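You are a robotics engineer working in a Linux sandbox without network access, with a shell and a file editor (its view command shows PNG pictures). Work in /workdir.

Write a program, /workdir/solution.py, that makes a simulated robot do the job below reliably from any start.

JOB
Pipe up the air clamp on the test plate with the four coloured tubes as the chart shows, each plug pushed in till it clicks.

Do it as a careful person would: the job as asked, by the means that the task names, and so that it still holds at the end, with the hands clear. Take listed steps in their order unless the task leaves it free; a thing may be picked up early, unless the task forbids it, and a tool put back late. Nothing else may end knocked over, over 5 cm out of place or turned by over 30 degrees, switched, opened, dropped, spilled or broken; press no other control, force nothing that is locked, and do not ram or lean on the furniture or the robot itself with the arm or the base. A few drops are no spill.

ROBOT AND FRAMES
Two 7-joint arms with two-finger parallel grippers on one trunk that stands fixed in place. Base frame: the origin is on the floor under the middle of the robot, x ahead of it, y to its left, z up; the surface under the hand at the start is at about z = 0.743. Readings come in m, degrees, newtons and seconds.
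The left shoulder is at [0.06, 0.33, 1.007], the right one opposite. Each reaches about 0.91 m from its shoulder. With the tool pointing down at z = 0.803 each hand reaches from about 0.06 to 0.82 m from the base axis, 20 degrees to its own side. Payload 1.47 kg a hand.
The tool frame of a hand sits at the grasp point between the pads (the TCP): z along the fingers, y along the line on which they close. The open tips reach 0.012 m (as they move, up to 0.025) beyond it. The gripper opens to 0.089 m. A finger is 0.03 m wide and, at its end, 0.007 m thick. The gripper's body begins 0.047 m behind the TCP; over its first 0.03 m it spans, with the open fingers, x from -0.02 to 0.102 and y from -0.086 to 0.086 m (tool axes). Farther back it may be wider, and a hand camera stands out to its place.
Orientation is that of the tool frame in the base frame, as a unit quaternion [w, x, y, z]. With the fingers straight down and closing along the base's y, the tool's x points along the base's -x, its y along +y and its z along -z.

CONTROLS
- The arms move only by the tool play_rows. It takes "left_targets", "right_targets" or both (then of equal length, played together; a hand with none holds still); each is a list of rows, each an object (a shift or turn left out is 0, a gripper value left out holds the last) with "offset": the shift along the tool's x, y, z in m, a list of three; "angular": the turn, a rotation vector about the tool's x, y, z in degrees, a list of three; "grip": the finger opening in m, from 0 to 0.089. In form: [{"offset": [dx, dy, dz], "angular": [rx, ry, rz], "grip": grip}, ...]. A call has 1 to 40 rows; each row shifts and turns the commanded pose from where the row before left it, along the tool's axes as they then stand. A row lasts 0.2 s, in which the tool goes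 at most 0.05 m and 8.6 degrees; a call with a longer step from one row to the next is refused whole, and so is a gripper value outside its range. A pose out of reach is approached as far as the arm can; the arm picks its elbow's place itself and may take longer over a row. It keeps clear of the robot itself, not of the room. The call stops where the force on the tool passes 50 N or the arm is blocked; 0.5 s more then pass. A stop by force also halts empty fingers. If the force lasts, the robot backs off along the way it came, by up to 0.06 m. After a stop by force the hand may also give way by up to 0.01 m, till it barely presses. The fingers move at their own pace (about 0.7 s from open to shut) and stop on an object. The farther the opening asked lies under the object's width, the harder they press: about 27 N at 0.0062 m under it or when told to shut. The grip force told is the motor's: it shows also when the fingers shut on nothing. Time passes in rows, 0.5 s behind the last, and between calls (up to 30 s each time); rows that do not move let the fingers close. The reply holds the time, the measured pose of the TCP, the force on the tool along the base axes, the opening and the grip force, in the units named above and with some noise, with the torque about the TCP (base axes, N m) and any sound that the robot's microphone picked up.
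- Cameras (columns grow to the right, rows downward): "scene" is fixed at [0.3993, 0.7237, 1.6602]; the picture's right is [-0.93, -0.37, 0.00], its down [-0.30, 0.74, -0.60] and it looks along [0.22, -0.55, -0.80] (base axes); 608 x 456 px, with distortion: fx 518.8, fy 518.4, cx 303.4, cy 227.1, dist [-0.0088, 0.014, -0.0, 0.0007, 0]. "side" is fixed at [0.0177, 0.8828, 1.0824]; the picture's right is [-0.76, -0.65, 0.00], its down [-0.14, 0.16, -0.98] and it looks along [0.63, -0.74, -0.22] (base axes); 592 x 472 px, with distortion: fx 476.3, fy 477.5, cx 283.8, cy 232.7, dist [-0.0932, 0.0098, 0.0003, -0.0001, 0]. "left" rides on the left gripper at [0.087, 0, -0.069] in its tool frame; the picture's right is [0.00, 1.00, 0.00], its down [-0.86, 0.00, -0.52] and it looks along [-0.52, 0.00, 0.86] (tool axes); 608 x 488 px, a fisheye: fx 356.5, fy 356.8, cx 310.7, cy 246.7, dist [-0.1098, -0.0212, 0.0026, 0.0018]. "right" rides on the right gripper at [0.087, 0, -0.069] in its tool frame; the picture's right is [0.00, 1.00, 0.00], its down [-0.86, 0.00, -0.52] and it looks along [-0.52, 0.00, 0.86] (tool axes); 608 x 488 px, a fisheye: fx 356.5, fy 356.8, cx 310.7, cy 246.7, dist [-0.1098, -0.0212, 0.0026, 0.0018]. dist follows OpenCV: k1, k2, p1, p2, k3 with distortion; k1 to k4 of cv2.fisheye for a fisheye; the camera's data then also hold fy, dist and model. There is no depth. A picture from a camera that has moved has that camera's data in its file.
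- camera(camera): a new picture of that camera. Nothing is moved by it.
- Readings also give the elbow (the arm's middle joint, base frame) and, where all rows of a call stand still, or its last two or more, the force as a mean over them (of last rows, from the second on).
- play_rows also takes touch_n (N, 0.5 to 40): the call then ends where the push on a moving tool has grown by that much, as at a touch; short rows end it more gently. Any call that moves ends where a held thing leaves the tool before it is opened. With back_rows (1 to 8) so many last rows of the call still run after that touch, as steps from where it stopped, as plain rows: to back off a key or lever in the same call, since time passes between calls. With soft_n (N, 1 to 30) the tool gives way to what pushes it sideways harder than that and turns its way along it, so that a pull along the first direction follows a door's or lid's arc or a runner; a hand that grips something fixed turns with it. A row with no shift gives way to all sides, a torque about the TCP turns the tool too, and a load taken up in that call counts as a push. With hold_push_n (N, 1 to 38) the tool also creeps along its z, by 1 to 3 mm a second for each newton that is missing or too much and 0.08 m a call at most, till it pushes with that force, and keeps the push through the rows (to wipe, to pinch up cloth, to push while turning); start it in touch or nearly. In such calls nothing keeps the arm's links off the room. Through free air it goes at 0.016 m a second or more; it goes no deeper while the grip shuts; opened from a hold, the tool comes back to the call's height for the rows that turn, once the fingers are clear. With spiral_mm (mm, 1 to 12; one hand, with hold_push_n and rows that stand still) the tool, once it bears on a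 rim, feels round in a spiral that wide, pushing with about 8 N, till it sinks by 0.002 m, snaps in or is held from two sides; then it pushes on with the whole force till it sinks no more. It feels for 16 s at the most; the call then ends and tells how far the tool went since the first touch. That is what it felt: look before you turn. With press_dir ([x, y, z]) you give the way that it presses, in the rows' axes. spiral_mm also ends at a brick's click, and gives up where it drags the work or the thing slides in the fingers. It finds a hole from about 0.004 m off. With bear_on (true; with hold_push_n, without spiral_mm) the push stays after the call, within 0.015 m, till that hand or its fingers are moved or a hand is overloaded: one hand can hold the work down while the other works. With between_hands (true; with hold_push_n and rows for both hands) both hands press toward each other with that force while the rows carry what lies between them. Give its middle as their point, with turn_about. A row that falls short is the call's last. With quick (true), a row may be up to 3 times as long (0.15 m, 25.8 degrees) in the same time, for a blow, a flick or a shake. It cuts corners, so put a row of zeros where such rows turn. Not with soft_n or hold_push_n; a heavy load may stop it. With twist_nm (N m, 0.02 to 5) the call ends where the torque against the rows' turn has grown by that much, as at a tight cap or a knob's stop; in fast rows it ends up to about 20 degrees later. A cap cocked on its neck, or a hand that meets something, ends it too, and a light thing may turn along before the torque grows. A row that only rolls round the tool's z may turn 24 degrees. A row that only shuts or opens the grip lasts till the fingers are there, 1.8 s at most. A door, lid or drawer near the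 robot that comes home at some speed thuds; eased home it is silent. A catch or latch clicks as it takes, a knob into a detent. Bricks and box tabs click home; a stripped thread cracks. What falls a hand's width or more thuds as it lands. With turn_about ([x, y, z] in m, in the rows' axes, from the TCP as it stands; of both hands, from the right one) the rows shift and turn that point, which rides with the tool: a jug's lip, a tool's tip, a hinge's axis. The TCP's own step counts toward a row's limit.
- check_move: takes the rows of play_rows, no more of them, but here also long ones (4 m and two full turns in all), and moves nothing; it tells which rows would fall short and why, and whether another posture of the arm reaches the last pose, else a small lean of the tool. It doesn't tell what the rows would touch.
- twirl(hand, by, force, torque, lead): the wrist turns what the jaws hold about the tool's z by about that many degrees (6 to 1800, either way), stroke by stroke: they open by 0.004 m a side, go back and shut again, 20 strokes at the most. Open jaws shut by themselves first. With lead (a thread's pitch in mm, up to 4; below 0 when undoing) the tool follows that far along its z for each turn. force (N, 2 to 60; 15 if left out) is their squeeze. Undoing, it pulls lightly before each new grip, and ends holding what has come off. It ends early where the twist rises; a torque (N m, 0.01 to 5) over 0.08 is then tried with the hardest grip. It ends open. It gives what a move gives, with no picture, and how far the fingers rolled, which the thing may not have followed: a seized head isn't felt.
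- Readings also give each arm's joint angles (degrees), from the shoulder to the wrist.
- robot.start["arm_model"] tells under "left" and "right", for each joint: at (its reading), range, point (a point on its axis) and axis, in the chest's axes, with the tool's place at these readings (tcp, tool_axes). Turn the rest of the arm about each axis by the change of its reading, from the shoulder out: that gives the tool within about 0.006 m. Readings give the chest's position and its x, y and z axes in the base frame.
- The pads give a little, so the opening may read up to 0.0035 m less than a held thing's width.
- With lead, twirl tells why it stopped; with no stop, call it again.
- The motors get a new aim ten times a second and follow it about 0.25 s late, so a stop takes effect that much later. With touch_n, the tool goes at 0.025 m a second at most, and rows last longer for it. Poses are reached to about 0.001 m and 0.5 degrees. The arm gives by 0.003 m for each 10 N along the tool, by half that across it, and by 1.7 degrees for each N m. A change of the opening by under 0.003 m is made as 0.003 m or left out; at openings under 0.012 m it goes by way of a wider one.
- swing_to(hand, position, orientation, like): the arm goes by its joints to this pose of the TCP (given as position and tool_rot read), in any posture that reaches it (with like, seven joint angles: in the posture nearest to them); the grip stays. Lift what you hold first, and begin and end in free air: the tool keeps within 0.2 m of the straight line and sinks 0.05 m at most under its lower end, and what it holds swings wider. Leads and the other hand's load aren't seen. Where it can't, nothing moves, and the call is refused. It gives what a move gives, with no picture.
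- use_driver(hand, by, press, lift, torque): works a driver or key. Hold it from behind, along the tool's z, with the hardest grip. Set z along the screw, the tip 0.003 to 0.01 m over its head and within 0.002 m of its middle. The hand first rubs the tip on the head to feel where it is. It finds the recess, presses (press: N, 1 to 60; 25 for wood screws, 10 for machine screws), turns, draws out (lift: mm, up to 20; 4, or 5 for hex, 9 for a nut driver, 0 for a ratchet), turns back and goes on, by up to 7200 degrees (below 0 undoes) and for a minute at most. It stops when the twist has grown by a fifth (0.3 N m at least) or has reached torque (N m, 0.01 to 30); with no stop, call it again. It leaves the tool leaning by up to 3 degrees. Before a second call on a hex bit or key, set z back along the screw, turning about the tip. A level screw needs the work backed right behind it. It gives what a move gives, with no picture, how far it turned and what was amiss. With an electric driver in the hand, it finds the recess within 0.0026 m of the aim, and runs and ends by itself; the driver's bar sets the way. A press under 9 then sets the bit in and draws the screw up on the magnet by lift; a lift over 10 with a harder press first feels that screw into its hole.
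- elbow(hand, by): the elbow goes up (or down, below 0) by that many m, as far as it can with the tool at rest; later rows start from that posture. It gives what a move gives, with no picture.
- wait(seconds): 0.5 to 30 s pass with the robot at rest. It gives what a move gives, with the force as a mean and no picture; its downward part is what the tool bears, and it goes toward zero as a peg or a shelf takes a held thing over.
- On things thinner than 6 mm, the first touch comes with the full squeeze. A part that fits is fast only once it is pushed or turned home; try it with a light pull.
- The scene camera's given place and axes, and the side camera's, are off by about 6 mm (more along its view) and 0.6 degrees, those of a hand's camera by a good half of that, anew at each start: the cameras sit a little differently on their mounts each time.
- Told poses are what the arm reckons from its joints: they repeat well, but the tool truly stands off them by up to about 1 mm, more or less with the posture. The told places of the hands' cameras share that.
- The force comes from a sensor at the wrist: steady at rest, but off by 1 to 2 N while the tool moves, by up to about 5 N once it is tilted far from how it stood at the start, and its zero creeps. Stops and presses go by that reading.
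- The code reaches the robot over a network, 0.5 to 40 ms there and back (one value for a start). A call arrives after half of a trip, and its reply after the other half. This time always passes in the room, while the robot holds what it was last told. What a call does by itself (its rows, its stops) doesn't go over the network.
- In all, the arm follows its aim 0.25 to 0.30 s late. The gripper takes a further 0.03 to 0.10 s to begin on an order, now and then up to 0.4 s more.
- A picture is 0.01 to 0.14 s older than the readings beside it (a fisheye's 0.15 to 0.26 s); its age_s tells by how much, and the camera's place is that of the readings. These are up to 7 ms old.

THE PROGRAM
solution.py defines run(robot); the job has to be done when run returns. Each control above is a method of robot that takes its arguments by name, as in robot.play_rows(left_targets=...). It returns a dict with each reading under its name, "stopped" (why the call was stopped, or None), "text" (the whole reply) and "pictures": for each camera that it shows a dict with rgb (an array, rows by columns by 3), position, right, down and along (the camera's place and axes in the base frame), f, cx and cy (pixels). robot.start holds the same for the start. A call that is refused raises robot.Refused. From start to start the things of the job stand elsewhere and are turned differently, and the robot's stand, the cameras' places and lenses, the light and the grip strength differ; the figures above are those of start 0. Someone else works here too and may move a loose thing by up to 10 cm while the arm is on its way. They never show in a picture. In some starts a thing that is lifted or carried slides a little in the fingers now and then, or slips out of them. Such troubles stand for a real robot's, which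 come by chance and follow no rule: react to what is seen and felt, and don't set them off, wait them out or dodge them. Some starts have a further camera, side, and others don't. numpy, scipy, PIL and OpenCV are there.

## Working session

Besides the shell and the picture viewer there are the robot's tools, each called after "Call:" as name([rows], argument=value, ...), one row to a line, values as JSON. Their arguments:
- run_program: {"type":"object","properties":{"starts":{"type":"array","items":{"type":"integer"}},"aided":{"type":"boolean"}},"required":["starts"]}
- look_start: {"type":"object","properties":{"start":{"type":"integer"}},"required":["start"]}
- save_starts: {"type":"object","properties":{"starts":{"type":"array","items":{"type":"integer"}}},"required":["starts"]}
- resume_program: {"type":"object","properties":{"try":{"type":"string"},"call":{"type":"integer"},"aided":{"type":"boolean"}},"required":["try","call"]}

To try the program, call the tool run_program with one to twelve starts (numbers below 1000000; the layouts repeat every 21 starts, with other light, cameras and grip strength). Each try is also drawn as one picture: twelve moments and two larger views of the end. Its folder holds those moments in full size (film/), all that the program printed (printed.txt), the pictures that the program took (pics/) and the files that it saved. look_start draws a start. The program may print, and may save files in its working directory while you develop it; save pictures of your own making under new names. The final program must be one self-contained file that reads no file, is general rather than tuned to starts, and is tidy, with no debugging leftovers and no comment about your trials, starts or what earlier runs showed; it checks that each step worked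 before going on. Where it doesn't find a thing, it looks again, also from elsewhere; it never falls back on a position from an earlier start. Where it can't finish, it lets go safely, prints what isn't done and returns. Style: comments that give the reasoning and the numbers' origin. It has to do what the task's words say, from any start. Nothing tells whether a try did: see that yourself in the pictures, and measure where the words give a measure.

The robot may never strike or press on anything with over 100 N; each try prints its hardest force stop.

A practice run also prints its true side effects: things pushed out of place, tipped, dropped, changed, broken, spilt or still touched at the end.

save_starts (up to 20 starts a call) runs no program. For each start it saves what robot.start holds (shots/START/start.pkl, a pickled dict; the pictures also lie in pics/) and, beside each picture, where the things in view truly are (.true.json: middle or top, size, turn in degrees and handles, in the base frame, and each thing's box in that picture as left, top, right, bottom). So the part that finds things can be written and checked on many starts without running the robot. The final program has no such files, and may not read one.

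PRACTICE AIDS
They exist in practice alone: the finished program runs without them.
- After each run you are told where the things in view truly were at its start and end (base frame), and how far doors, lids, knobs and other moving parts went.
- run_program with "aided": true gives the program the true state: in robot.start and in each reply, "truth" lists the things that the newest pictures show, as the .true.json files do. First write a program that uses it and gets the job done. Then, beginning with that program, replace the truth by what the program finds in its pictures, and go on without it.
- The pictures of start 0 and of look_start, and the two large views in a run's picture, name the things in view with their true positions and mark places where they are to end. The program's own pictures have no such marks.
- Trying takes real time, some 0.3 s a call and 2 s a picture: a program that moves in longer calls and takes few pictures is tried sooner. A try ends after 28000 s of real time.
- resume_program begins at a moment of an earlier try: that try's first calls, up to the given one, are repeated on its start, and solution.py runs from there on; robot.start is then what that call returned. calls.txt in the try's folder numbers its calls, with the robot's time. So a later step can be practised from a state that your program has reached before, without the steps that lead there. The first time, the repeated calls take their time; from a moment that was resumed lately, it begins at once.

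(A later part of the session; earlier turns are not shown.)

View /workdir/view/z.png

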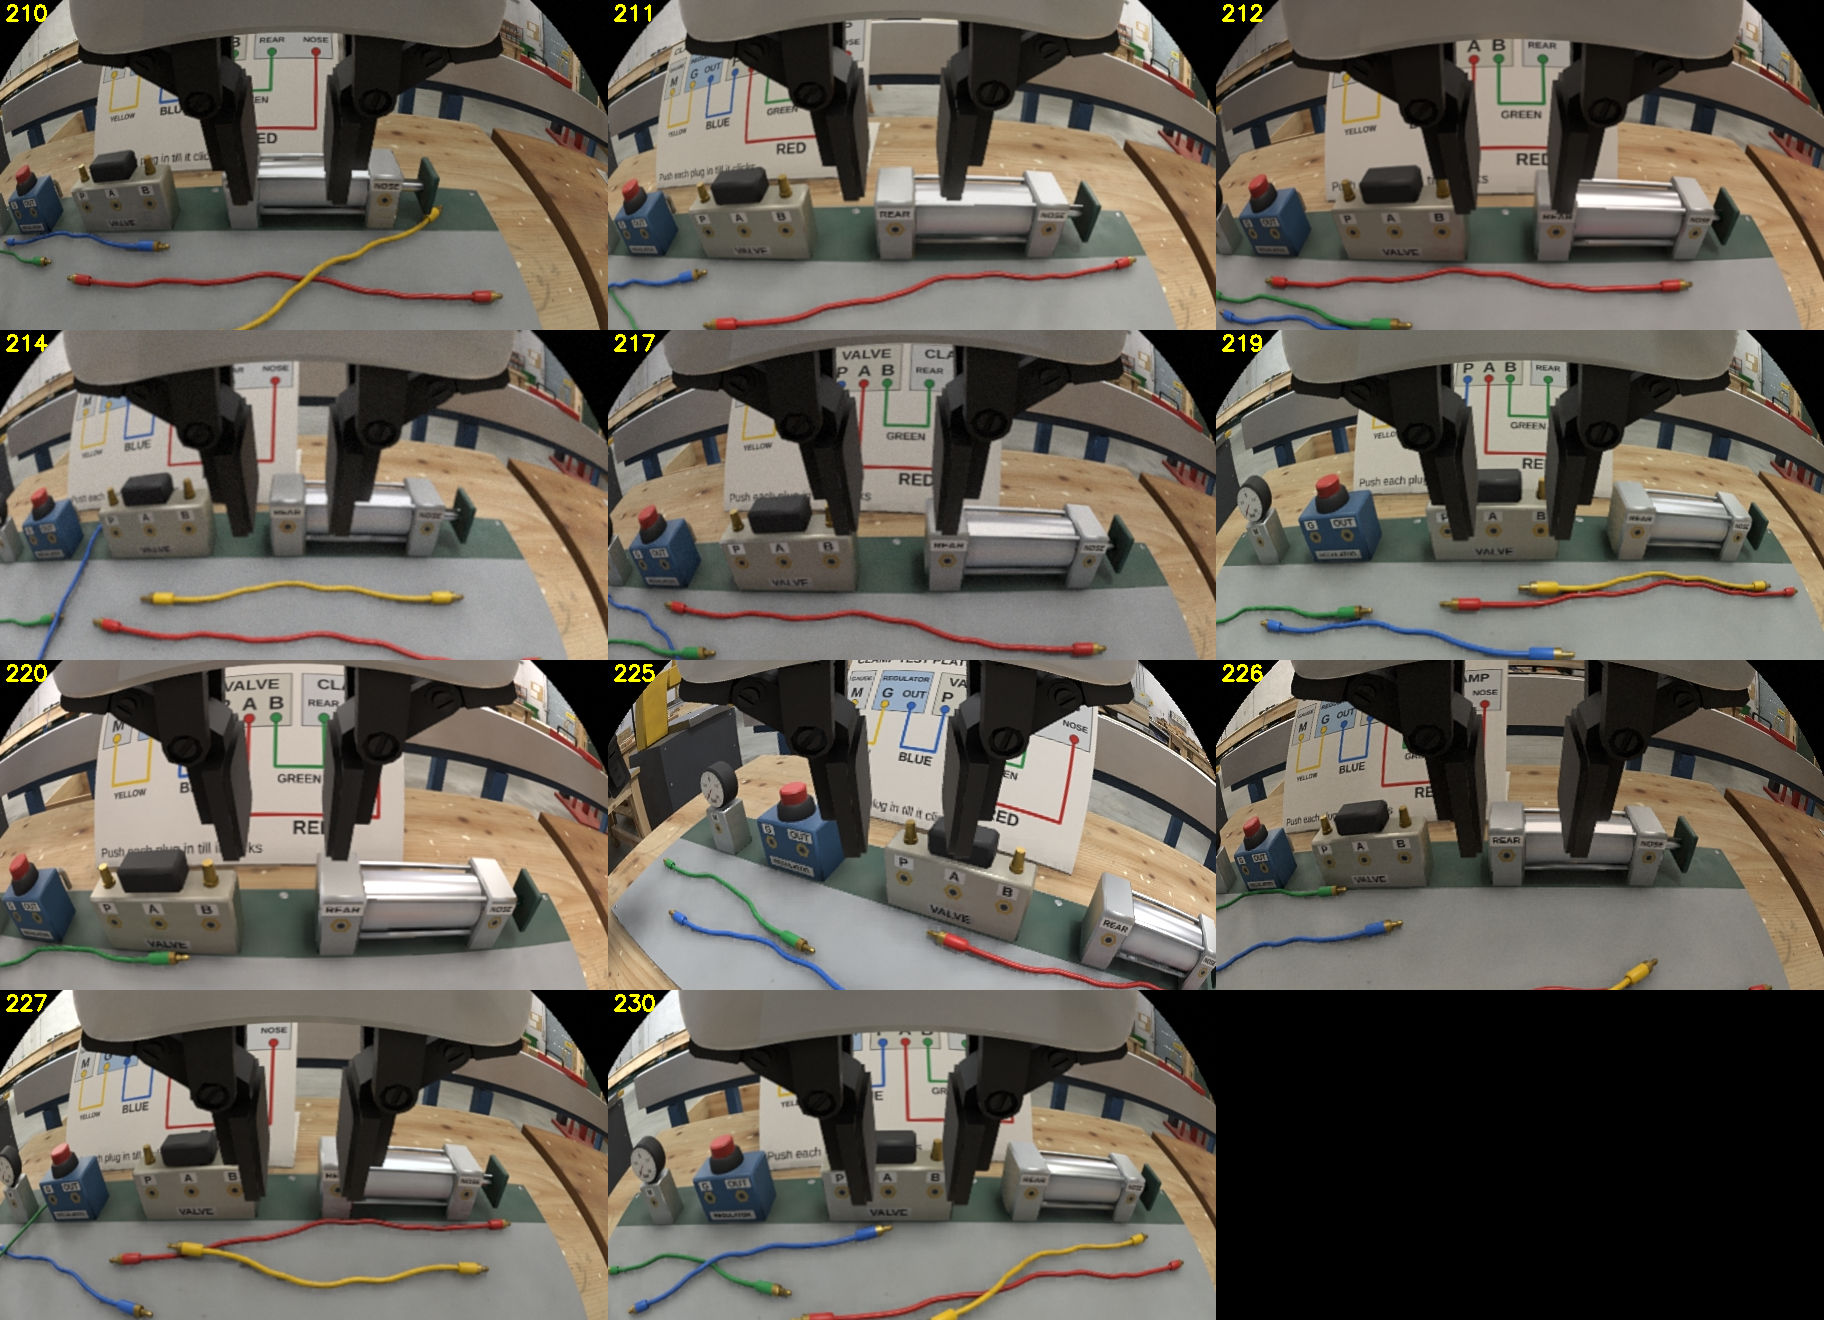

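View /workdir/view/z2.png

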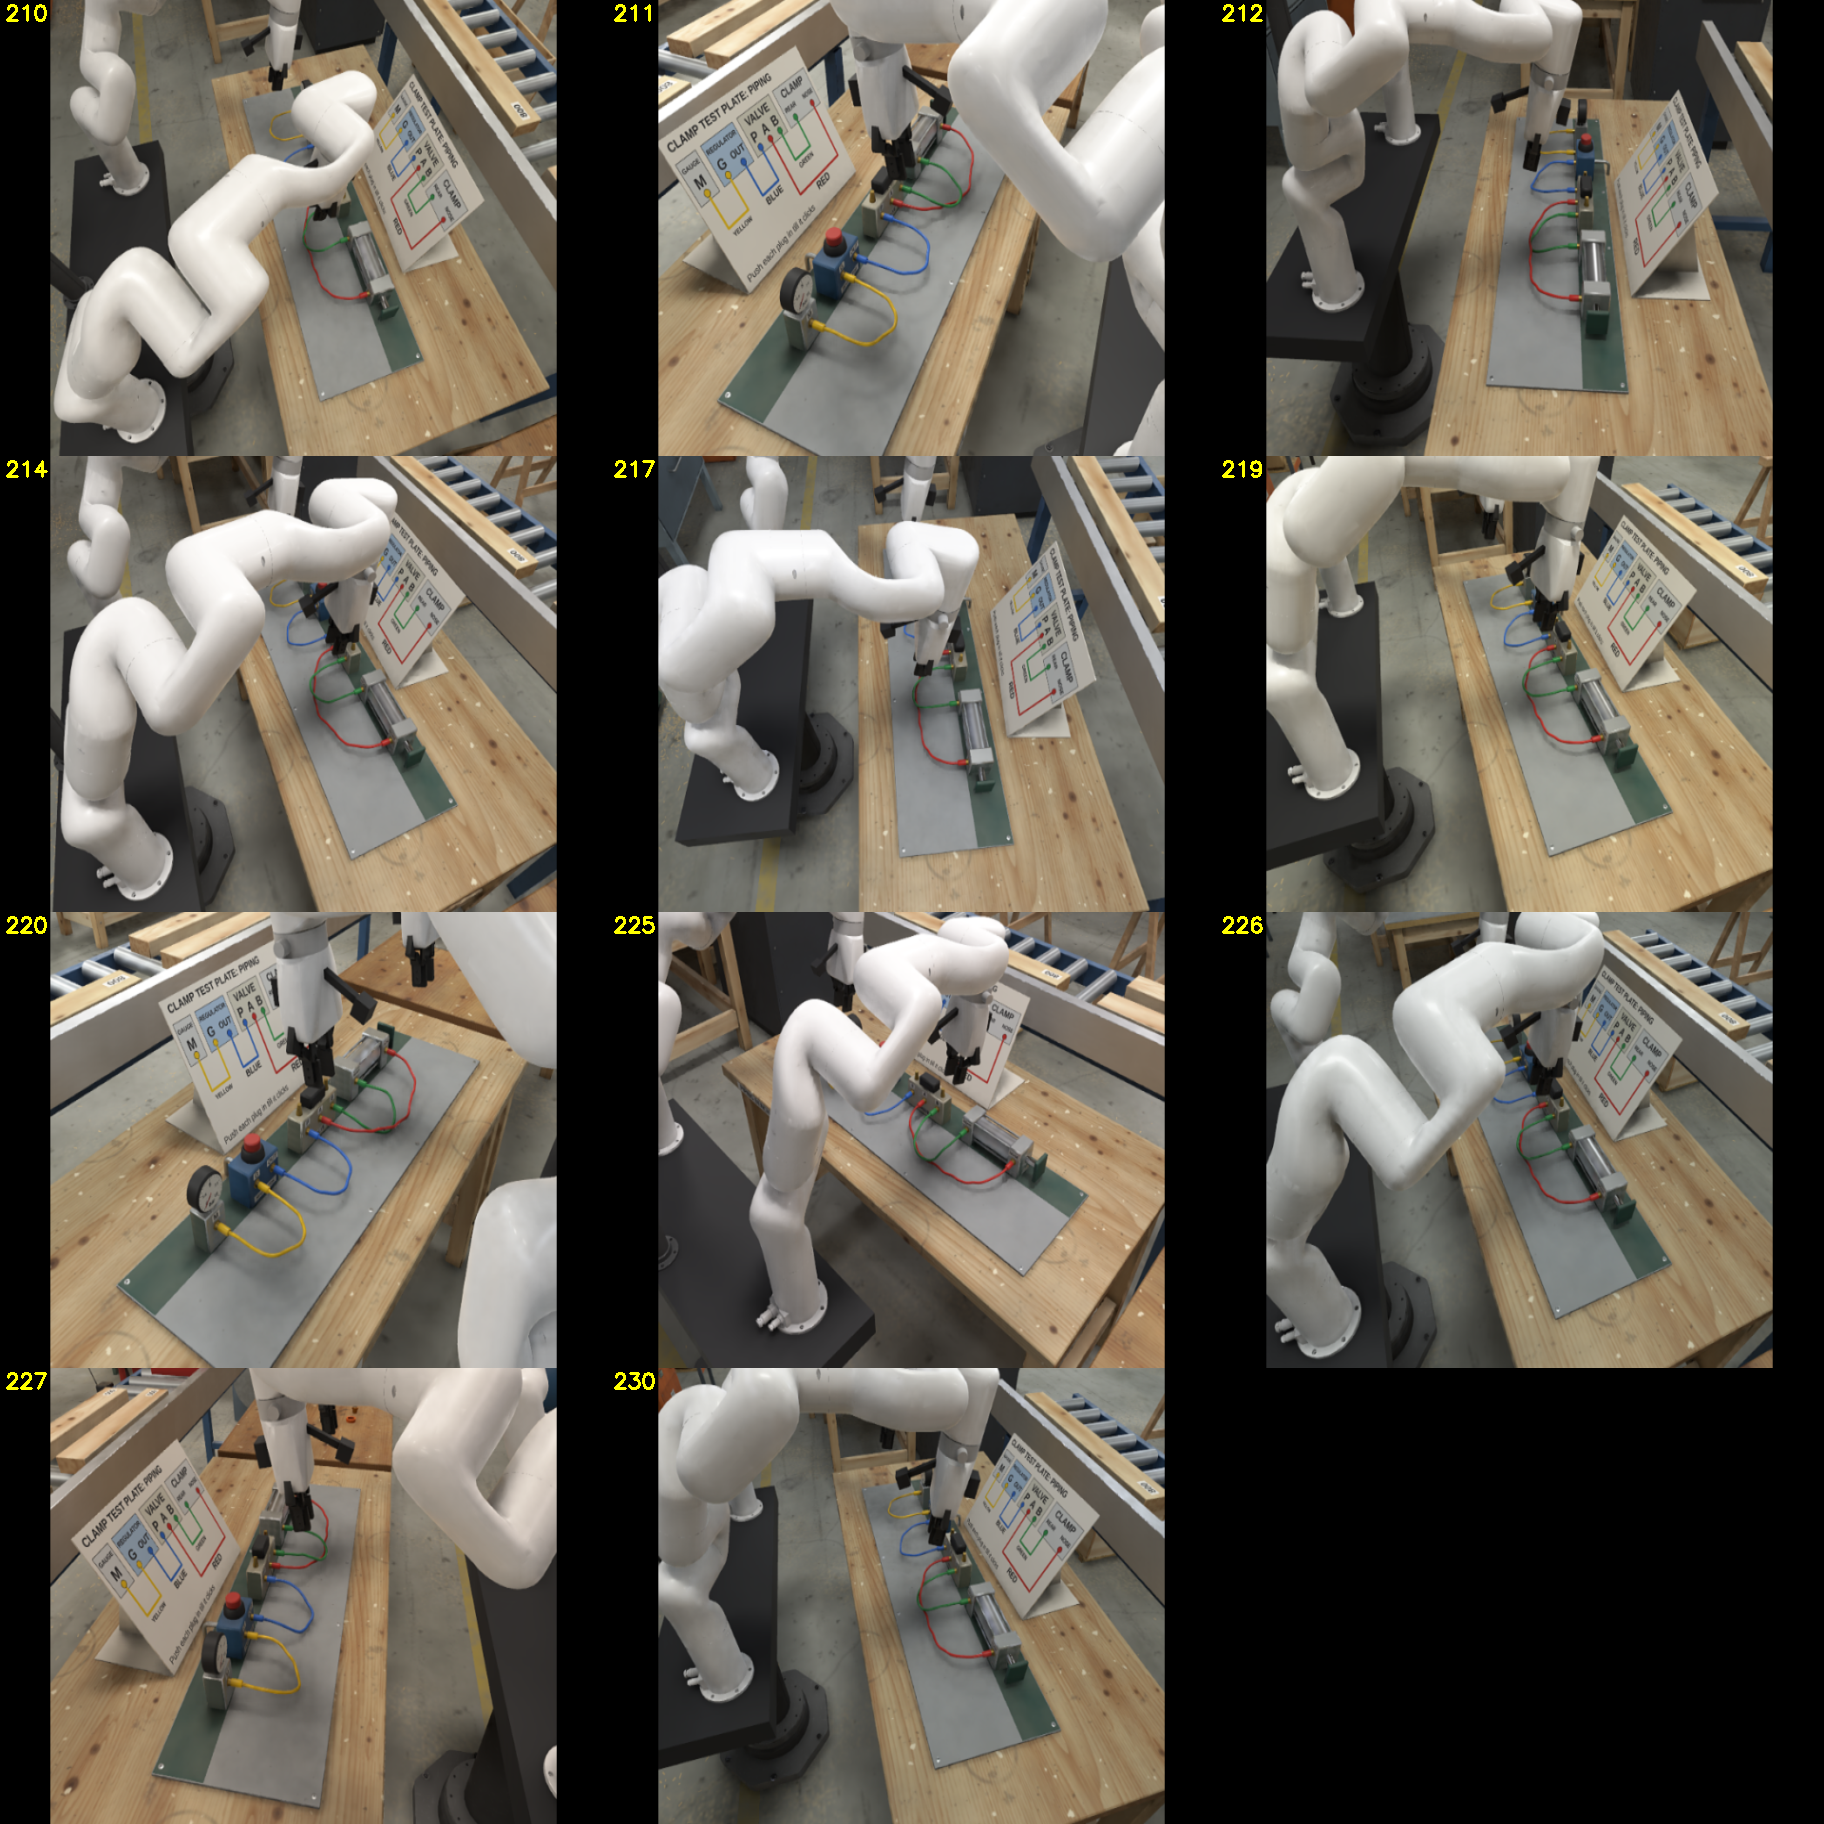

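Call:
run_program(starts=[213,236,216,218,221,222,223,224,228,229,246,251], aided=false)

```text
start 213: the program ran to its end; ended at 550 s after 336 calls; force stops 0; side effects: none; picture: runs/027_start213/film.png
truly, at the start (base frame, m): yellow air tube middle [0.52, -0.118, 0.753]; yellow plug middle [0.531, 0.039, 0.752], turned -9.0 degrees; yellow plug middle [0.496, -0.274, 0.752], turned 177.0 degrees; blue air tube middle [0.603, 0.178, 0.75]; blue plug middle [0.584, 0.339, 0.752], turned 4.0 degrees; blue plug middle [0.599, 0.016, 0.752], turned -180.0 degrees; red air tube middle [0.543, -0.194, 0.75]; red plug middle [0.473, 0.027, 0.752], turned 19.0 degrees; red plug middle [0.583, -0.422, 0.752], turned -171.0 degrees; green air tube middle [0.626, 0.265, 0.753]; green plug middle [0.658, 0.418, 0.752], turned -14.0 degrees; green plug middle [0.56, 0.124, 0.753], turned 160.0 degrees
truly, at the end (base frame, m): yellow air tube middle [0.569, 0.282, 0.785]; yellow plug middle [0.652, 0.225, 0.79], turned -88.0 degrees; yellow plug middle [0.652, 0.34, 0.79], turned -91.0 degrees; blue air tube middle [0.569, 0.108, 0.778]; blue plug middle [0.652, 0.175, 0.79], turned 76.0 degrees; blue plug middle [0.652, 0.05, 0.79], turned 85.0 degrees; red air tube middle [0.563, -0.16, 0.774]; red plug middle [0.652, 0.0, 0.79], turned -75.0 degrees; red plug middle [0.652, -0.319, 0.79], turned 153.0 degrees; green air tube middle [0.569, -0.105, 0.784]; green plug middle [0.652, -0.161, 0.79], turned -62.0 degrees; green plug middle [0.652, -0.05, 0.79], turned -92.0 degrees
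left hand: green plug at [0.559 0.125 0.752] to B
left hand: green tube at [ 0.454 -0.008  0.749] to a better place
right hand: green plug at [ 0.406 -0.197  0.746] to REAR
left hand: blue plug at [0.583 0.337 0.752] to OUT
right hand: blue plug at [0.331 0.151 0.746] to P
left hand: yellow plug at [0.53  0.038 0.752] to G
left hand: yellow plug at [0.343 0.186 0.746] to M
right hand: red plug at [ 0.583 -0.421  0.752] to NOSE
right hand: red tube at [ 0.334 -0.222  0.743] to a better place
left hand: red plug at [0.376 0.012 0.746] to A
done: all eight plugs clicked in

start 236: the program ran to its end; ended at 845 s after 475 calls; force stops 0; side effects: none; picture: runs/027_start236/film.png
truly, at the start (base frame, m): yellow air tube middle [0.59, -0.149, 0.75]; yellow plug middle [0.592, 0.008, 0.752], turned -4.0 degrees; yellow plug middle [0.565, -0.304, 0.752], turned 174.0 degrees; blue air tube middle [0.738, 0.322, 0.75]; blue plug middle [0.853, 0.436, 0.747], turned 136.0 degrees; blue plug middle [0.637, 0.194, 0.753], turned -51.0 degrees; red air tube middle [0.616, -0.123, 0.75]; red plug middle [0.611, 0.109, 0.752], turned 0.0 degrees; red plug middle [0.597, -0.354, 0.752], turned 173.0 degrees; green air tube middle [0.652, 0.373, 0.751]; green plug middle [0.697, 0.523, 0.753], turned 167.0 degrees; green plug middle [0.633, 0.217, 0.752], turned -11.0 degrees
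truly, at the end (base frame, m): yellow air tube middle [0.625, 0.327, 0.777]; yellow plug middle [0.702, 0.275, 0.79], turned 89.0 degrees; yellow plug middle [0.702, 0.39, 0.79], turned 88.0 degrees; blue air tube middle [0.618, 0.163, 0.782]; blue plug middle [0.702, 0.225, 0.79], turned 90.0 degrees; blue plug middle [0.702, 0.1, 0.79], turned 83.0 degrees; red air tube middle [0.61, -0.109, 0.779]; red plug middle [0.702, 0.05, 0.79], turned 91.0 degrees; red plug middle [0.702, -0.269, 0.79], turned 86.0 degrees; green air tube middle [0.618, -0.056, 0.789]; green plug middle [0.702, 0.0, 0.79], turned 90.0 degrees; green plug middle [0.702, -0.111, 0.79], turned 92.0 degrees; piping chart middle [0.953, 0.129, 0.873], turned -90.0 degrees
left hand: blue tube at [0.653 0.211 0.749] to a better place
  that failed: the blue tube at [0.653 0.211 0.749] is gone, or there is no room beside it
left hand: green plug at [0.698 0.522 0.752] to B
right hand: green plug at [ 0.392 -0.     0.746] to REAR
left hand: blue tube at [0.654 0.211 0.749] to a better place
left hand: blue plug at [0.604 0.241 0.752] to P
left hand: blue plug at [0.382 0.145 0.746] to OUT
  that failed: the fingers came down on something beside the blue plug at [0.38  0.144 0.742]
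left hand: blue tube at [0.465 0.128 0.743] to a better place
left hand: blue tube at [0.462 0.163 0.743] to a better place
pressing REAR again
right hand: blue tube at [0.459 0.215 0.743] to a better place
left hand: blue tube at [0.468 0.149 0.743] to a better place
left hand: blue plug at [0.447 0.249 0.746] to OUT
right hand: yellow tube at [ 0.599 -0.158  0.749] to a better place
left hand: yellow plug at [ 0.486 -0.132  0.746] to a better place
left hand: yellow plug at [ 0.445 -0.11   0.746] to M
left hand: yellow plug at [0.416 0.457 0.746] to G
right hand: red tube at [ 0.629 -0.152  0.749] to a better place
left hand: red plug at [ 0.492 -0.143  0.746] to a better place
right hand: red plug at [ 0.437 -0.135  0.746] to NOSE
left hand: red plug at [0.419 0.037 0.746] to A
done: all eight plugs clicked in

start 216: the program ran to its end; ended at 510 s after 300 calls; force stops 0; side effects: none; picture: runs/027_start216/film.png
truly, at the start (base frame, m): yellow air tube middle [0.55, -0.126, 0.75]; yellow plug middle [0.573, 0.028, 0.752], turned -9.0 degrees; yellow plug middle [0.496, -0.273, 0.752], turned 161.0 degrees; blue air tube middle [0.573, 0.257, 0.752]; blue plug middle [0.621, 0.412, 0.753], turned -158.0 degrees; blue plug middle [0.512, 0.106, 0.752], turned -17.0 degrees; red air tube middle [0.631, -0.145, 0.75]; red plug middle [0.61, 0.087, 0.752], turned 2.0 degrees; red plug middle [0.636, -0.377, 0.752], turned 172.0 degrees; green air tube middle [0.591, 0.312, 0.75]; green plug middle [0.56, 0.466, 0.752], turned 7.0 degrees; green plug middle [0.599, 0.156, 0.752], turned -174.0 degrees
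truly, at the end (base frame, m): yellow air tube middle [0.569, 0.331, 0.783]; yellow plug middle [0.652, 0.275, 0.79], turned -73.0 degrees; yellow plug middle [0.652, 0.39, 0.79], turned 82.0 degrees; blue air tube middle [0.572, 0.167, 0.772]; blue plug middle [0.652, 0.225, 0.79], turned 86.0 degrees; blue plug middle [0.652, 0.1, 0.79], turned -138.0 degrees; red air tube middle [0.56, -0.11, 0.773]; red plug middle [0.652, -0.269, 0.79], turned -77.0 degrees; red plug middle [0.652, 0.05, 0.79], turned 94.0 degrees; green air tube middle [0.573, -0.061, 0.774]; green plug middle [0.652, 0.0, 0.79], turned -44.0 degrees; green plug middle [0.652, -0.111, 0.79], turned 98.0 degrees
left hand: yellow plug at [0.573 0.028 0.753] to G
left hand: yellow plug at [0.342 0.245 0.747] to M
left hand: red tube at [ 0.627 -0.067  0.749] to a better place
right hand: red plug at [0.556 0.089 0.753] to NOSE
left hand: red plug at [0.372 0.05  0.747] to A
left hand: green plug at [0.56  0.464 0.753] to B
right hand: green plug at [ 0.344 -0.04   0.747] to REAR
left hand: blue plug at [0.577 0.113 0.753] to P
left hand: blue plug at [0.331 0.151 0.747] to OUT
done: all eight plugs clicked in

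start 218: the program ran to its end; ended at 548 s after 333 calls; force stops 0; side effects: none; picture: runs/027_start218/film.png
truly, at the start (base frame, m): yellow air tube middle [0.557, -0.188, 0.753]; yellow plug middle [0.49, -0.044, 0.752], turned 18.0 degrees; yellow plug middle [0.616, -0.334, 0.752], turned -150.0 degrees; blue air tube middle [0.536, 0.297, 0.75]; blue plug middle [0.515, 0.458, 0.752], turned 4.0 degrees; blue plug middle [0.534, 0.135, 0.752], turned -178.0 degrees; red air tube middle [0.556, -0.159, 0.75]; red plug middle [0.577, 0.072, 0.752], turned -2.0 degrees; red plug middle [0.511, -0.386, 0.752], turned 172.0 degrees; green air tube middle [0.629, 0.288, 0.75]; green plug middle [0.624, 0.445, 0.752], turned -2.0 degrees; green plug middle [0.612, 0.132, 0.752], turned 177.0 degrees
truly, at the end (base frame, m): yellow air tube middle [0.569, 0.331, 0.785]; yellow plug middle [0.651, 0.275, 0.79], turned -82.0 degrees; yellow plug middle [0.652, 0.39, 0.79], turned -85.0 degrees; blue air tube middle [0.568, 0.162, 0.783]; blue plug middle [0.652, 0.1, 0.79], turned -85.0 degrees; blue plug middle [0.652, 0.225, 0.79], turned 83.0 degrees; red air tube middle [0.563, -0.11, 0.774]; red plug middle [0.652, 0.05, 0.789], turned -78.0 degrees; red plug middle [0.652, -0.269, 0.79], turned -97.0 degrees; green air tube middle [0.57, -0.058, 0.782]; green plug middle [0.652, 0.0, 0.79], turned 92.0 degrees; green plug middle [0.652, -0.111, 0.79], turned 91.0 degrees; piping chart middle [0.92, -0.04, 0.873], turned -87.0 degrees
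left hand: blue plug at [0.515 0.455 0.753] to P
left hand: blue plug at [0.332 0.13  0.747] to OUT
left hand: yellow plug at [ 0.49  -0.045  0.753] to G
left hand: yellow plug at [0.343 0.239 0.747] to M
right hand: red plug at [ 0.512 -0.385  0.753] to NOSE
right hand: red tube at [ 0.336 -0.175  0.743] to a better place
left hand: red plug at [0.371 0.057 0.747] to A
left hand: green tube at [0.614 0.172 0.749] to a better place
right hand: green plug at [ 0.468 -0.159  0.753] to REAR
left hand: green plug at [ 0.352 -0.139  0.747] to B
done: all eight plugs clicked in

start 221: the program ran to its end; ended at 1297 s after 708 calls; force stops 0; side effects: none; picture: runs/027_start221/film.png
truly, at the start (base frame, m): yellow air tube middle [0.473, -0.287, 0.75]; yellow plug middle [0.457, -0.131, 0.752], turned 3.0 degrees; yellow plug middle [0.467, -0.444, 0.752], turned -179.0 degrees; blue air tube middle [0.567, 0.214, 0.75]; blue plug middle [0.557, 0.376, 0.752], turned 0.0 degrees; blue plug middle [0.553, 0.053, 0.752], turned 178.0 degrees; red air tube middle [0.513, -0.238, 0.75]; red plug middle [0.496, -0.006, 0.752], turned 3.0 degrees; red plug middle [0.505, -0.469, 0.752], turned 176.0 degrees; green air tube middle [0.491, 0.131, 0.75]; green plug middle [0.502, 0.288, 0.752], turned -8.0 degrees; green plug middle [0.457, -0.022, 0.752], turned 171.0 degrees
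truly, at the end (base frame, m): yellow air tube middle [0.519, 0.231, 0.783]; yellow plug middle [0.602, 0.175, 0.79], turned -15.0 degrees; yellow plug middle [0.602, 0.29, 0.79], turned -73.0 degrees; blue air tube middle [0.517, 0.062, 0.783]; blue plug middle [0.602, 0.125, 0.79], turned -69.0 degrees; blue plug middle [0.602, 0.0, 0.79], turned -89.0 degrees; red air tube middle [0.512, -0.209, 0.779]; red plug middle [0.602, -0.369, 0.79], turned -153.0 degrees; red plug middle [0.602, -0.05, 0.79], turned -88.0 degrees; green air tube middle [0.49, 0.132, 0.75]; green plug middle [0.501, 0.289, 0.753], turned -7.0 degrees; green plug middle [0.457, -0.022, 0.753], turned 171.0 degrees
 place
  that failed: the green tube at [ 0.457 -0.011  0.748] is gone, or there is no room beside it
left hand: green tube at [0.499 0.265 0.748] to a better place
  that failed: the green tube at [0.499 0.265 0.748] is gone, or there is no room beside it
right hand: green tube at [ 0.457 -0.014  0.748] to a better place
  that failed: the green tube at [ 0.457 -0.014  0.748] is gone, or there is no room beside it
left hand: green tube at [0.499 0.265 0.748] to a better place
  that failed: the green tube at [0.499 0.265 0.748] is gone, or there is no room beside it
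right hand: green plug at [ 0.456 -0.022  0.752] to REAR
  that failed: the green plug at [ 0.457 -0.021  0.752] cannot be taken as it lies
left hand: green tube at [ 0.459 -0.002  0.748] to a better place
  that failed: the green tube at [ 0.459 -0.002  0.748] is gone, or there is no room beside it
left hand: green tube at [0.499 0.267 0.748] to a better place
  that failed: the green tube at [0.499 0.267 0.748] is gone, or there is no room beside it
left hand: green tube at [ 0.457 -0.017  0.748] to a better place
  that failed: the green tube at [ 0.457 -0.017  0.748] is gone, or there is no room beside it
left hand: green tube at [0.499 0.265 0.748] to a better place
  that failed: the green tube at [0.499 0.265 0.748] is gone, or there is no room beside it
left hand: green tube at [0.499 0.265 0.748] to a better place
  that failed: the green tube at [0.499 0.265 0.748] is gone, or there is no room beside it
right hand: green tube at [ 0.457 -0.011  0.748] to a better place
  that failed: the green tube at [ 0.457 -0.011  0.748] is gone, or there is no room beside it
left hand: green tube at [0.499 0.265 0.748] to a better place
  that failed: the green tube at [0.499 0.265 0.748] is gone, or there is no room beside it
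left hand: green tube at [ 0.457 -0.012  0.748] to a better place
  that failed: the green tube at [ 0.457 -0.012  0.748] is gone, or there is no room beside it
right hand: green tube at [ 0.457 -0.011  0.748] to a better place
  that failed: the green tube at [ 0.457 -0.011  0.748] is gone, or there is no room beside it
left hand: green tube at [0.5   0.268 0.748] to a better place
  that failed: the green tube at [0.5   0.268 0.748] is gone, or there is no room beside it
left hand: green tube at [0.499 0.265 0.748] to a better place
  that failed: the green tube at [0.499 0.265 0.748] is gone, or there is no room beside it
not done: no plug is known to be home in B, REAR

start 222: the program ran to its end; ended at 536 s after 320 calls; force stops 0; side effects: none; picture: runs/027_start222/film.png
truly, at the start (base frame, m): yellow air tube middle [0.534, -0.298, 0.75]; yellow plug middle [0.523, -0.142, 0.752], turned 1.0 degrees; yellow plug middle [0.522, -0.455, 0.752], turned 179.0 degrees; blue air tube middle [0.623, 0.06, 0.75]; blue plug middle [0.627, 0.222, 0.752], turned -5.0 degrees; blue plug middle [0.596, -0.1, 0.752], turned 173.0 degrees; red air tube middle [0.578, -0.154, 0.75]; red plug middle [0.587, 0.079, 0.752], turned -7.0 degrees; red plug middle [0.581, -0.386, 0.752], turned -171.0 degrees; green air tube middle [0.543, 0.102, 0.75]; green plug middle [0.572, 0.257, 0.752], turned -14.0 degrees; green plug middle [0.493, -0.047, 0.752], turned 165.0 degrees
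truly, at the end (base frame, m): yellow air tube middle [0.569, 0.231, 0.783]; yellow plug middle [0.652, 0.175, 0.79], turned 1.0 degrees; yellow plug middle [0.651, 0.29, 0.79], turned 80.0 degrees; blue air tube middle [0.572, 0.055, 0.775]; blue plug middle [0.652, 0.125, 0.79], turned -87.0 degrees; blue plug middle [0.652, 0.0, 0.79], turned -83.0 degrees; red air tube middle [0.563, -0.21, 0.774]; red plug middle [0.652, -0.05, 0.79], turned -81.0 degrees; red plug middle [0.652, -0.369, 0.79], turned -108.0 degrees; green air tube middle [0.569, -0.155, 0.781]; green plug middle [0.652, -0.211, 0.79], turned 88.0 degrees; green plug middle [0.652, -0.1, 0.79], turned 131.0 degrees
right hand: green plug at [ 0.493 -0.046  0.753] to B
right hand: green plug at [ 0.345 -0.116  0.747] to REAR
left hand: blue tube at [0.637 0.077 0.749] to a better place
left hand: blue plug at [0.515 0.221 0.753] to OUT
right hand: blue plug at [0.334 0.088 0.747] to P
right hand: yellow tube at [ 0.541 -0.322  0.749] to a better place
left hand: yellow plug at [ 0.486 -0.044  0.753] to G
left hand: yellow plug at [0.351 0.098 0.747] to M
right hand: red plug at [ 0.58  -0.38   0.753] to NOSE
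left hand: red plug at [ 0.392 -0.021  0.747] to A
done: all eight plugs clicked in

start 223: the program ran to its end; ended at 530 s after 312 calls; force stops 0; side effects: none; picture: runs/027_start223/film.png
truly, at the start (base frame, m): yellow air tube middle [0.557, -0.22, 0.75]; yellow plug middle [0.497, -0.075, 0.752], turned 19.0 degrees; yellow plug middle [0.595, -0.373, 0.752], turned -163.0 degrees; blue air tube middle [0.526, 0.164, 0.75]; blue plug middle [0.519, 0.326, 0.752], turned -1.0 degrees; blue plug middle [0.51, 0.003, 0.752], turned 177.0 degrees; red air tube middle [0.627, -0.227, 0.75]; red plug middle [0.588, 0.002, 0.752], turned 9.0 degrees; red plug middle [0.643, -0.458, 0.752], turned -178.0 degrees; green air tube middle [0.611, 0.227, 0.75]; green plug middle [0.574, 0.379, 0.752], turned 10.0 degrees; green plug middle [0.626, 0.07, 0.752], turned -171.0 degrees; piping chart middle [0.911, -0.063, 0.873], turned -92.0 degrees
truly, at the end (base frame, m): yellow air tube middle [0.569, 0.231, 0.783]; yellow plug middle [0.652, 0.175, 0.79], turned -84.0 degrees; yellow plug middle [0.652, 0.29, 0.79], turned 89.0 degrees; blue air tube middle [0.572, 0.066, 0.773]; blue plug middle [0.652, 0.125, 0.79], turned 92.0 degrees; blue plug middle [0.652, 0.0, 0.79], turned -114.0 degrees; red air tube middle [0.56, -0.21, 0.773]; red plug middle [0.652, -0.369, 0.79], turned 71.0 degrees; red plug middle [0.652, -0.05, 0.79], turned 94.0 degrees; green air tube middle [0.575, -0.162, 0.772]; green plug middle [0.652, -0.1, 0.79], turned -82.0 degrees; green plug middle [0.652, -0.211, 0.79], turned 104.0 degrees
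left hand: yellow plug at [ 0.496 -0.076  0.752] to G
left hand: yellow plug at [0.345 0.127 0.746] to M
right hand: red tube at [ 0.625 -0.167  0.749] to a better place
right hand: red plug at [0.564 0.003 0.752] to NOSE
left hand: red plug at [ 0.416 -0.039  0.746] to A
left hand: green plug at [0.573 0.378 0.752] to B
right hand: green plug at [ 0.342 -0.105  0.746] to REAR
right hand: blue plug at [0.511 0.004 0.752] to P
left hand: blue plug at [0.333 0.031 0.746] to OUT
done: all eight plugs clicked in

start 224: the program ran to its end; ended at 629 s after 373 calls; force stops 0; side effects: none; picture: runs/027_start224/film.png
truly, at the start (base frame, m): yellow air tube middle [0.631, -0.166, 0.753]; yellow plug middle [0.656, -0.01, 0.752], turned -15.0 degrees; yellow plug middle [0.588, -0.318, 0.753], turned 169.0 degrees; blue air tube middle [0.577, 0.219, 0.75]; blue plug middle [0.577, 0.381, 0.752], turned -3.0 degrees; blue plug middle [0.554, 0.058, 0.752], turned 175.0 degrees; red air tube middle [0.651, -0.179, 0.75]; red plug middle [0.59, 0.044, 0.752], turned 20.0 degrees; red plug middle [0.674, -0.409, 0.752], turned 86.0 degrees; green air tube middle [0.676, 0.29, 0.75]; green plug middle [0.709, 0.443, 0.752], turned -15.0 degrees; green plug middle [0.622, 0.142, 0.752], turned 163.0 degrees
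truly, at the end (base frame, m): yellow air tube middle [0.619, 0.281, 0.783]; yellow plug middle [0.702, 0.225, 0.79], turned -85.0 degrees; yellow plug middle [0.702, 0.34, 0.79], turned 100.0 degrees; blue air tube middle [0.623, 0.118, 0.771]; blue plug middle [0.702, 0.175, 0.79], turned 77.0 degrees; blue plug middle [0.702, 0.05, 0.79], turned -115.0 degrees; red air tube middle [0.61, -0.16, 0.774]; red plug middle [0.702, -0.319, 0.79], turned 53.0 degrees; red plug middle [0.702, 0.0, 0.79], turned 93.0 degrees; green air tube middle [0.625, -0.111, 0.774]; green plug middle [0.702, -0.161, 0.79], turned 97.0 degrees; green plug middle [0.702, -0.05, 0.79], turned 87.0 degrees
right hand: yellow tube at [ 0.633 -0.19   0.748] to a better place
left hand: green tube at [0.635 0.187 0.748] to a better place
left hand: yellow plug at [ 0.573 -0.005  0.752] to G
left hand: yellow plug at [0.393 0.187 0.746] to M
right hand: red plug at [0.589 0.042 0.752] to NOSE
left hand: red plug at [ 0.382 -0.032  0.746] to A
  that failed: the fingers came down on something beside the red plug at [ 0.379 -0.03   0.738]
right hand: red tube at [ 0.439 -0.116  0.742] to a better place
left hand: red plug at [0.437 0.004 0.746] to A
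right hand: green plug at [ 0.525 -0.107  0.752] to B
right hand: green plug at [ 0.392 -0.071  0.746] to REAR
left hand: blue plug at [0.555 0.058 0.752] to P
left hand: blue plug at [0.38  0.1   0.746] to OUT
done: all eight plugs clicked in

start 228: the program ran to its end; ended at 908 s after 498 calls; force stops 0; side effects: none; picture: runs/027_start228/film.png
truly, at the start (base frame, m): yellow air tube middle [0.611, -0.133, 0.75]; yellow plug middle [0.647, 0.019, 0.752], turned -16.0 degrees; yellow plug middle [0.553, -0.28, 0.752], turned 162.0 degrees; blue air tube middle [0.581, 0.234, 0.75]; blue plug middle [0.563, 0.395, 0.752], turned 3.0 degrees; blue plug middle [0.576, 0.071, 0.752], turned -179.0 degrees; red air tube middle [0.681, -0.107, 0.75]; red plug middle [0.682, 0.125, 0.752], turned -1.0 degrees; red plug middle [0.656, -0.338, 0.752], turned 172.0 degrees; green air tube middle [0.633, 0.29, 0.75]; green plug middle [0.608, 0.446, 0.752], turned 6.0 degrees; green plug middle [0.635, 0.133, 0.752], turned -176.0 degrees
truly, at the end (base frame, m): yellow air tube middle [0.618, 0.332, 0.788]; yellow plug middle [0.701, 0.275, 0.79], turned -96.0 degrees; yellow plug middle [0.701, 0.39, 0.79], turned -79.0 degrees; blue air tube middle [0.623, 0.168, 0.772]; blue plug middle [0.702, 0.225, 0.79], turned 86.0 degrees; blue plug middle [0.702, 0.1, 0.79], turned -110.0 degrees; red air tube middle [0.619, -0.115, 0.767]; red plug middle [0.702, 0.05, 0.79], turned -83.0 degrees; red plug middle [0.702, -0.269, 0.79], turned 108.0 degrees; green air tube middle [0.625, -0.051, 0.775]; green plug middle [0.702, 0.0, 0.79], turned 91.0 degrees; green plug middle [0.702, -0.111, 0.79], turned 92.0 degrees; piping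 chart middle [0.933, -0.077, 0.873], turned -88.0 degrees
left hand: green tube at [0.611 0.322 0.748] to a better place
  that failed: the green tube at [0.611 0.322 0.748] is gone, or there is no room beside it
left hand: green tube at [0.611 0.32  0.748] to a better place
  that failed: the green tube at [0.611 0.32  0.748] is gone, or there is no room beside it
left hand: green tube at [0.609 0.326 0.748] to a better place
  that failed: the green tube at [0.609 0.326 0.748] is gone, or there is no room beside it
left hand: green tube at [0.609 0.326 0.748] to a better place
  that failed: the green tube at [0.609 0.326 0.748] is gone, or there is no room beside it
left hand: green tube at [0.612 0.316 0.748] to a better place
  that failed: the green tube at [0.612 0.316 0.748] is gone, or there is no room beside it
left hand: green tube at [0.609 0.328 0.748] to a better place
  that failed: the green tube at [0.609 0.328 0.748] is gone, or there is no room beside it
left hand: green tube at [0.609 0.326 0.748] to a better place
  that failed: the green tube at [0.609 0.326 0.748] is gone, or there is no room beside it
left hand: green tube at [0.612 0.314 0.748] to a better place
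  that failed: the green tube at [0.612 0.314 0.748] is gone, or there is no room beside it
left hand: green tube at [0.609 0.326 0.748] to a better place
  that failed: the green tube at [0.609 0.326 0.748] is gone, or there is no room beside it
left hand: green tube at [0.605 0.344 0.748] to a better place
  that failed: the green tube at [0.605 0.344 0.748] is gone, or there is no room beside it
left hand: green tube at [0.609 0.328 0.748] to a better place
  that failed: the green tube at [0.609 0.328 0.748] is gone, or there is no room beside it
left hand: green tube at [0.612 0.314 0.748] to a better place
  that failed: the green tube at [0.612 0.314 0.748] is gone, or there is no room beside it
left hand: green tube at [0.612 0.314 0.748] to a better place
  that failed: the green tube at [0.612 0.314 0.748] is gone, or there is no room beside it
left hand: green tube at [0.605 0.344 0.748] to a better place
  that failed: the green tube at [0.605 0.344 0.748] is gone, or there is no room beside it
left hand: green tube at [0.612 0.317 0.748] to a better place
  that failed: the green tube caught on something or slipped
left hand: green tube at [0.582 0.411 0.748] to a better place
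right hand: green plug at [ 0.457 -0.134  0.746] to REAR
left hand: green plug at [ 0.408 -0.11   0.746] to B
done: all eight plugs clicked in

start 229: the program ran to its end; ended at 686 s after 392 calls; force stops 0; side effects: none; picture: runs/027_start229/film.png
truly, at the start (base frame, m): yellow air tube middle [0.578, -0.193, 0.75]; yellow plug middle [0.583, -0.036, 0.752], turned -5.0 degrees; yellow plug middle [0.549, -0.348, 0.752], turned 173.0 degrees; blue air tube middle [0.549, 0.148, 0.75]; blue plug middle [0.529, 0.309, 0.752], turned 4.0 degrees; blue plug middle [0.545, -0.014, 0.752], turned -178.0 degrees; red air tube middle [0.617, -0.259, 0.75]; red plug middle [0.648, -0.029, 0.752], turned -9.0 degrees; red plug middle [0.564, -0.485, 0.752], turned 165.0 degrees; green air tube middle [0.616, 0.177, 0.75]; green plug middle [0.618, 0.334, 0.752], turned -4.0 degrees; green plug middle [0.592, 0.022, 0.752], turned 174.0 degrees
truly, at the end (base frame, m): yellow air tube middle [0.62, 0.186, 0.781]; yellow plug middle [0.702, 0.125, 0.79], turned 92.0 degrees; yellow plug middle [0.702, 0.24, 0.79], turned 89.0 degrees; blue air tube middle [0.619, 0.008, 0.778]; blue plug middle [0.702, 0.075, 0.79], turned -83.0 degrees; blue plug middle [0.702, -0.05, 0.79], turned 150.0 degrees; red air tube middle [0.611, -0.26, 0.773]; red plug middle [0.702, -0.419, 0.79], turned 88.0 degrees; red plug middle [0.702, -0.1, 0.79], turned 129.0 degrees; green air tube middle [0.619, -0.205, 0.782]; green plug middle [0.701, -0.261, 0.789], turned -78.0 degrees; green plug middle [0.701, -0.15, 0.79], turned -96.0 degrees
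left hand: blue plug at [0.527 0.306 0.753] to OUT
right hand: blue plug at [0.382 0.042 0.747] to P
right hand: yellow tube at [ 0.59  -0.193  0.749] to a better place
right hand: red tube at [ 0.636 -0.25   0.749] to a better place
left hand: green tube at [0.636 0.362 0.749] to a better place
left hand: yellow plug at [0.543 0.126 0.753] to G
left hand: yellow plug at [0.391 0.145 0.747] to M
right hand: red plug at [ 0.566 -0.493  0.753] to A
right hand: red plug at [ 0.439 -0.426  0.747] to NOSE
left hand: green tube at [0.61  0.197 0.749] to a better place
  that failed: the green tube at [0.61  0.197 0.749] is gone, or there is no room beside it
left hand: green tube at [0.606 0.277 0.749] to a better place
right hand: green plug at [0.533 0.102 0.753] to B
  that failed: a move was stopped: stopped in row 5 (right hand): the held thing left the tool; the commanded pose is now the measured one
left hand: green plug at [ 0.476 -0.189  0.747] to a better place
right hand: green plug at [ 0.451 -0.178  0.747] to B
right hand: green plug at [ 0.391 -0.123  0.747] to REAR
done: all eight plugs clicked in

start 246: the program ran to its end; ended at 543 s after 318 calls; force stops 0; side effects: none; picture: runs/027_start246/film.png
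truly, at the start (base frame, m): yellow air tube middle [0.519, -0.38, 0.75]; yellow plug middle [0.488, -0.226, 0.752], turned 8.0 degrees; yellow plug middle [0.527, -0.537, 0.752], turned -174.0 degrees; blue air tube middle [0.544, -0.009, 0.75]; blue plug middle [0.525, 0.152, 0.752], turned 3.0 degrees; blue plug middle [0.539, -0.171, 0.752], turned -179.0 degrees; red air tube middle [0.642, -0.389, 0.75]; red plug middle [0.634, -0.156, 0.752], turned -3.0 degrees; red plug middle [0.649, -0.622, 0.752], turned -178.0 degrees; green air tube middle [0.593, 0.128, 0.75]; green plug middle [0.594, 0.285, 0.752], turned -4.0 degrees; green plug middle [0.57, -0.027, 0.752], turned 175.0 degrees
truly, at the end (base frame, m): yellow air tube middle [0.574, 0.136, 0.772]; yellow plug middle [0.652, 0.19, 0.79], turned 85.0 degrees; yellow plug middle [0.652, 0.075, 0.79], turned -108.0 degrees; blue air tube middle [0.569, -0.033, 0.779]; blue plug middle [0.652, 0.026, 0.79], turned 88.0 degrees; blue plug middle [0.652, -0.1, 0.79], turned -96.0 degrees; red air tube middle [0.563, -0.311, 0.772]; red plug middle [0.652, -0.15, 0.79], turned -82.0 degrees; red plug middle [0.652, -0.469, 0.79], turned -104.0 degrees; green air tube middle [0.57, -0.255, 0.781]; green plug middle [0.652, -0.311, 0.79], turned -91.0 degrees; green plug middle [0.652, -0.2, 0.79], turned -88.0 degrees; piping chart middle [0.916, -0.069, 0.873], turned -92.0 degrees
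right hand: blue plug at [ 0.54  -0.169  0.752] to P
left hand: blue plug at [ 0.333 -0.081  0.746] to OUT
right hand: yellow plug at [ 0.527 -0.536  0.752] to G
left hand: yellow plug at [0.342 0.095 0.746] to M
right hand: red plug at [ 0.649 -0.62   0.752] to NOSE
right hand: red tube at [ 0.332 -0.37   0.743] to a better place
right hand: red plug at [ 0.369 -0.143  0.746] to A
right hand: green plug at [ 0.571 -0.026  0.752] to B
right hand: green plug at [0.458 0.021 0.752] to REAR
done: all eight plugs clicked in

start 251: the program ran to its end; ended at 1047 s after 756 calls; force stops 0; side effects: none; picture: runs/027_start251/film.png
truly, at the start (base frame, m): yellow air tube middle [0.639, -0.332, 0.752]; yellow plug middle [0.569, -0.193, 0.753], turned -117.0 degrees; yellow plug middle [0.672, -0.485, 0.752], turned 13.0 degrees; blue air tube middle [0.636, 0.019, 0.753]; blue plug middle [0.554, 0.157, 0.752], turned 29.0 degrees; blue plug middle [0.687, -0.135, 0.752], turned -159.0 degrees; red air tube middle [0.607, -0.313, 0.75]; red plug middle [0.571, -0.083, 0.752], turned 9.0 degrees; red plug middle [0.619, -0.545, 0.752], turned 176.0 degrees; green air tube middle [0.629, 0.116, 0.75]; green plug middle [0.605, 0.269, 0.752], turned 11.0 degrees; green plug middle [0.605, -0.036, 0.752], turned 167.0 degrees
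truly, at the end (base frame, m): yellow air tube middle [0.619, 0.132, 0.786]; yellow plug middle [0.702, 0.075, 0.79], turned -87.0 degrees; yellow plug middle [0.702, 0.19, 0.79], turned -82.0 degrees; blue air tube middle [0.622, -0.036, 0.772]; blue plug middle [0.702, 0.026, 0.79], turned -89.0 degrees; blue plug middle [0.702, -0.101, 0.79], turned -88.0 degrees; red air tube middle [0.612, -0.31, 0.777]; red plug middle [0.702, -0.15, 0.79], turned -90.0 degrees; red plug middle [0.702, -0.469, 0.79], turned -91.0 degrees; green air tube middle [0.598, -0.123, 0.763]; green plug middle [0.61, 0.007, 0.755], turned 149.0 degrees; green plug middle [0.702, -0.2, 0.79], turned -88.0 degrees; piping chart middle [0.938, -0.152, 0.873], turned -87.0 degrees
the green tube at [ 0.596 -0.009  0.75 ] is gone, or there is no room beside it
right hand: green plug at [0.61  0.005 0.753] to REAR
  that failed: another tube is too near the green plug at [0.612 0.008 0.753]
left hand: green tube at [ 0.596 -0.008  0.75 ] to a better place
  that failed: the green tube at [ 0.596 -0.008  0.75 ] is gone, or there is no room beside it
left hand: green tube at [ 0.562 -0.071  0.75 ] to a better place
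  that failed: the green tube at [ 0.562 -0.071  0.75 ] is gone, or there is no room beside it
left hand: green tube at [ 0.596 -0.009  0.75 ] to a better place
  that failed: the green tube at [ 0.596 -0.009  0.75 ] is gone, or there is no room beside it
right hand: green plug at [0.61  0.004 0.753] to REAR
  that failed: another tube is too near the green plug at [0.609 0.005 0.757]
right hand: green tube at [ 0.563 -0.077  0.75 ] to a better place
  that failed: the green tube at [ 0.563 -0.077  0.75 ] is gone, or there is no room beside it
right hand: green plug at [0.611 0.006 0.753] to REAR
  that failed: another tube is too near the green plug at [0.609 0.006 0.758]
left hand: green tube at [ 0.595 -0.011  0.75 ] to a better place
  that failed: the green tube at [ 0.595 -0.011  0.75 ] is gone, or there is no room beside it
right hand: green plug at [0.611 0.005 0.753] to REAR
  that failed: another tube is too near the green plug at [0.608 0.006 0.758]
left hand: green tube at [ 0.59  -0.015  0.75 ] to a better place
  that failed: the green tube at [ 0.59  -0.015  0.75 ] is gone, or there is no room beside it
right hand: green plug at [0.611 0.005 0.753] to REAR
  that failed: another tube is too near the green plug at [0.609 0.006 0.758]
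left hand: green tube at [ 0.596 -0.009  0.75 ] to a better place
  that failed: the green tube at [ 0.596 -0.009  0.75 ] is gone, or there is no room beside it
left hand: green tube at [ 0.563 -0.076  0.75 ] to a better place
  that failed: the green tube at [ 0.563 -0.076  0.75 ] is gone, or there is no room beside it
right hand: green plug at [0.611 0.005 0.753] to REAR
  that failed: another tube is too near the green plug at [0.608 0.005 0.759]
left hand: green tube at [ 0.595 -0.011  0.75 ] to a better place
  that failed: the green tube at [ 0.595 -0.011  0.75 ] is gone, or there is no room beside it
right hand: green plug at [0.61  0.004 0.753] to REAR
  that failed: another tube is too near the green plug at [0.609 0.006 0.757]
not done: no plug is known to be home in REAR
```

```bash
cd /workdir; head -c 900 runs/026_start230/calls.txt; echo; grep -il "thud\|heard" runs/026_*/calls.txt | wc -l
```

```text
1 2.0 s play_rows
2 2.0 s camera
3 2.1 s camera
4 4.0 s play_rows
5 4.0 s camera
6 4.0 s camera
7 6.0 s play_rows
8 6.0 s camera
9 6.1 s camera
10 8.3 s play_rows
11 8.3 s camera
12 8.4 s camera
13 10.3 s play_rows
14 10.4 s camera
15 10.4 s camera
16 13.8 s play_rows
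17 13.8 s camera
18 13.9 s camera
19 19.6 s play_rows
20 19.7 s camera
21 21.0 s play_rows
22 22.7 s play_rows
23 22.8 s camera
24 24.1 s play_rows
25 24.9 s play_rows
26 25.7 s play_rows
27 26.5 s play_rows
28 29.1 s play_rows
29 30.0 s play_rows
30 31.2 s play_rows
31 39.6 s play_rows
32 39.6 s camera
33 41.1 s play_rows
34 41.9 s play_rows
35 42.8 s play_rows
36 43.5 s play_rows
37 45.7 s play_rows
38 47.3 s play_rows
39 48.9 s play_rows
40 50.3 s play_rows
41 51.9 s play_rows
42 53.2 s play_rows
43 54.8 s play_rows
44 56.4 s play_rows
45 58.0 s play_rows
46 59.4 s play_rows
47 60.9 s play_rows
48 62.9 s play_rows
49 64.
0
```

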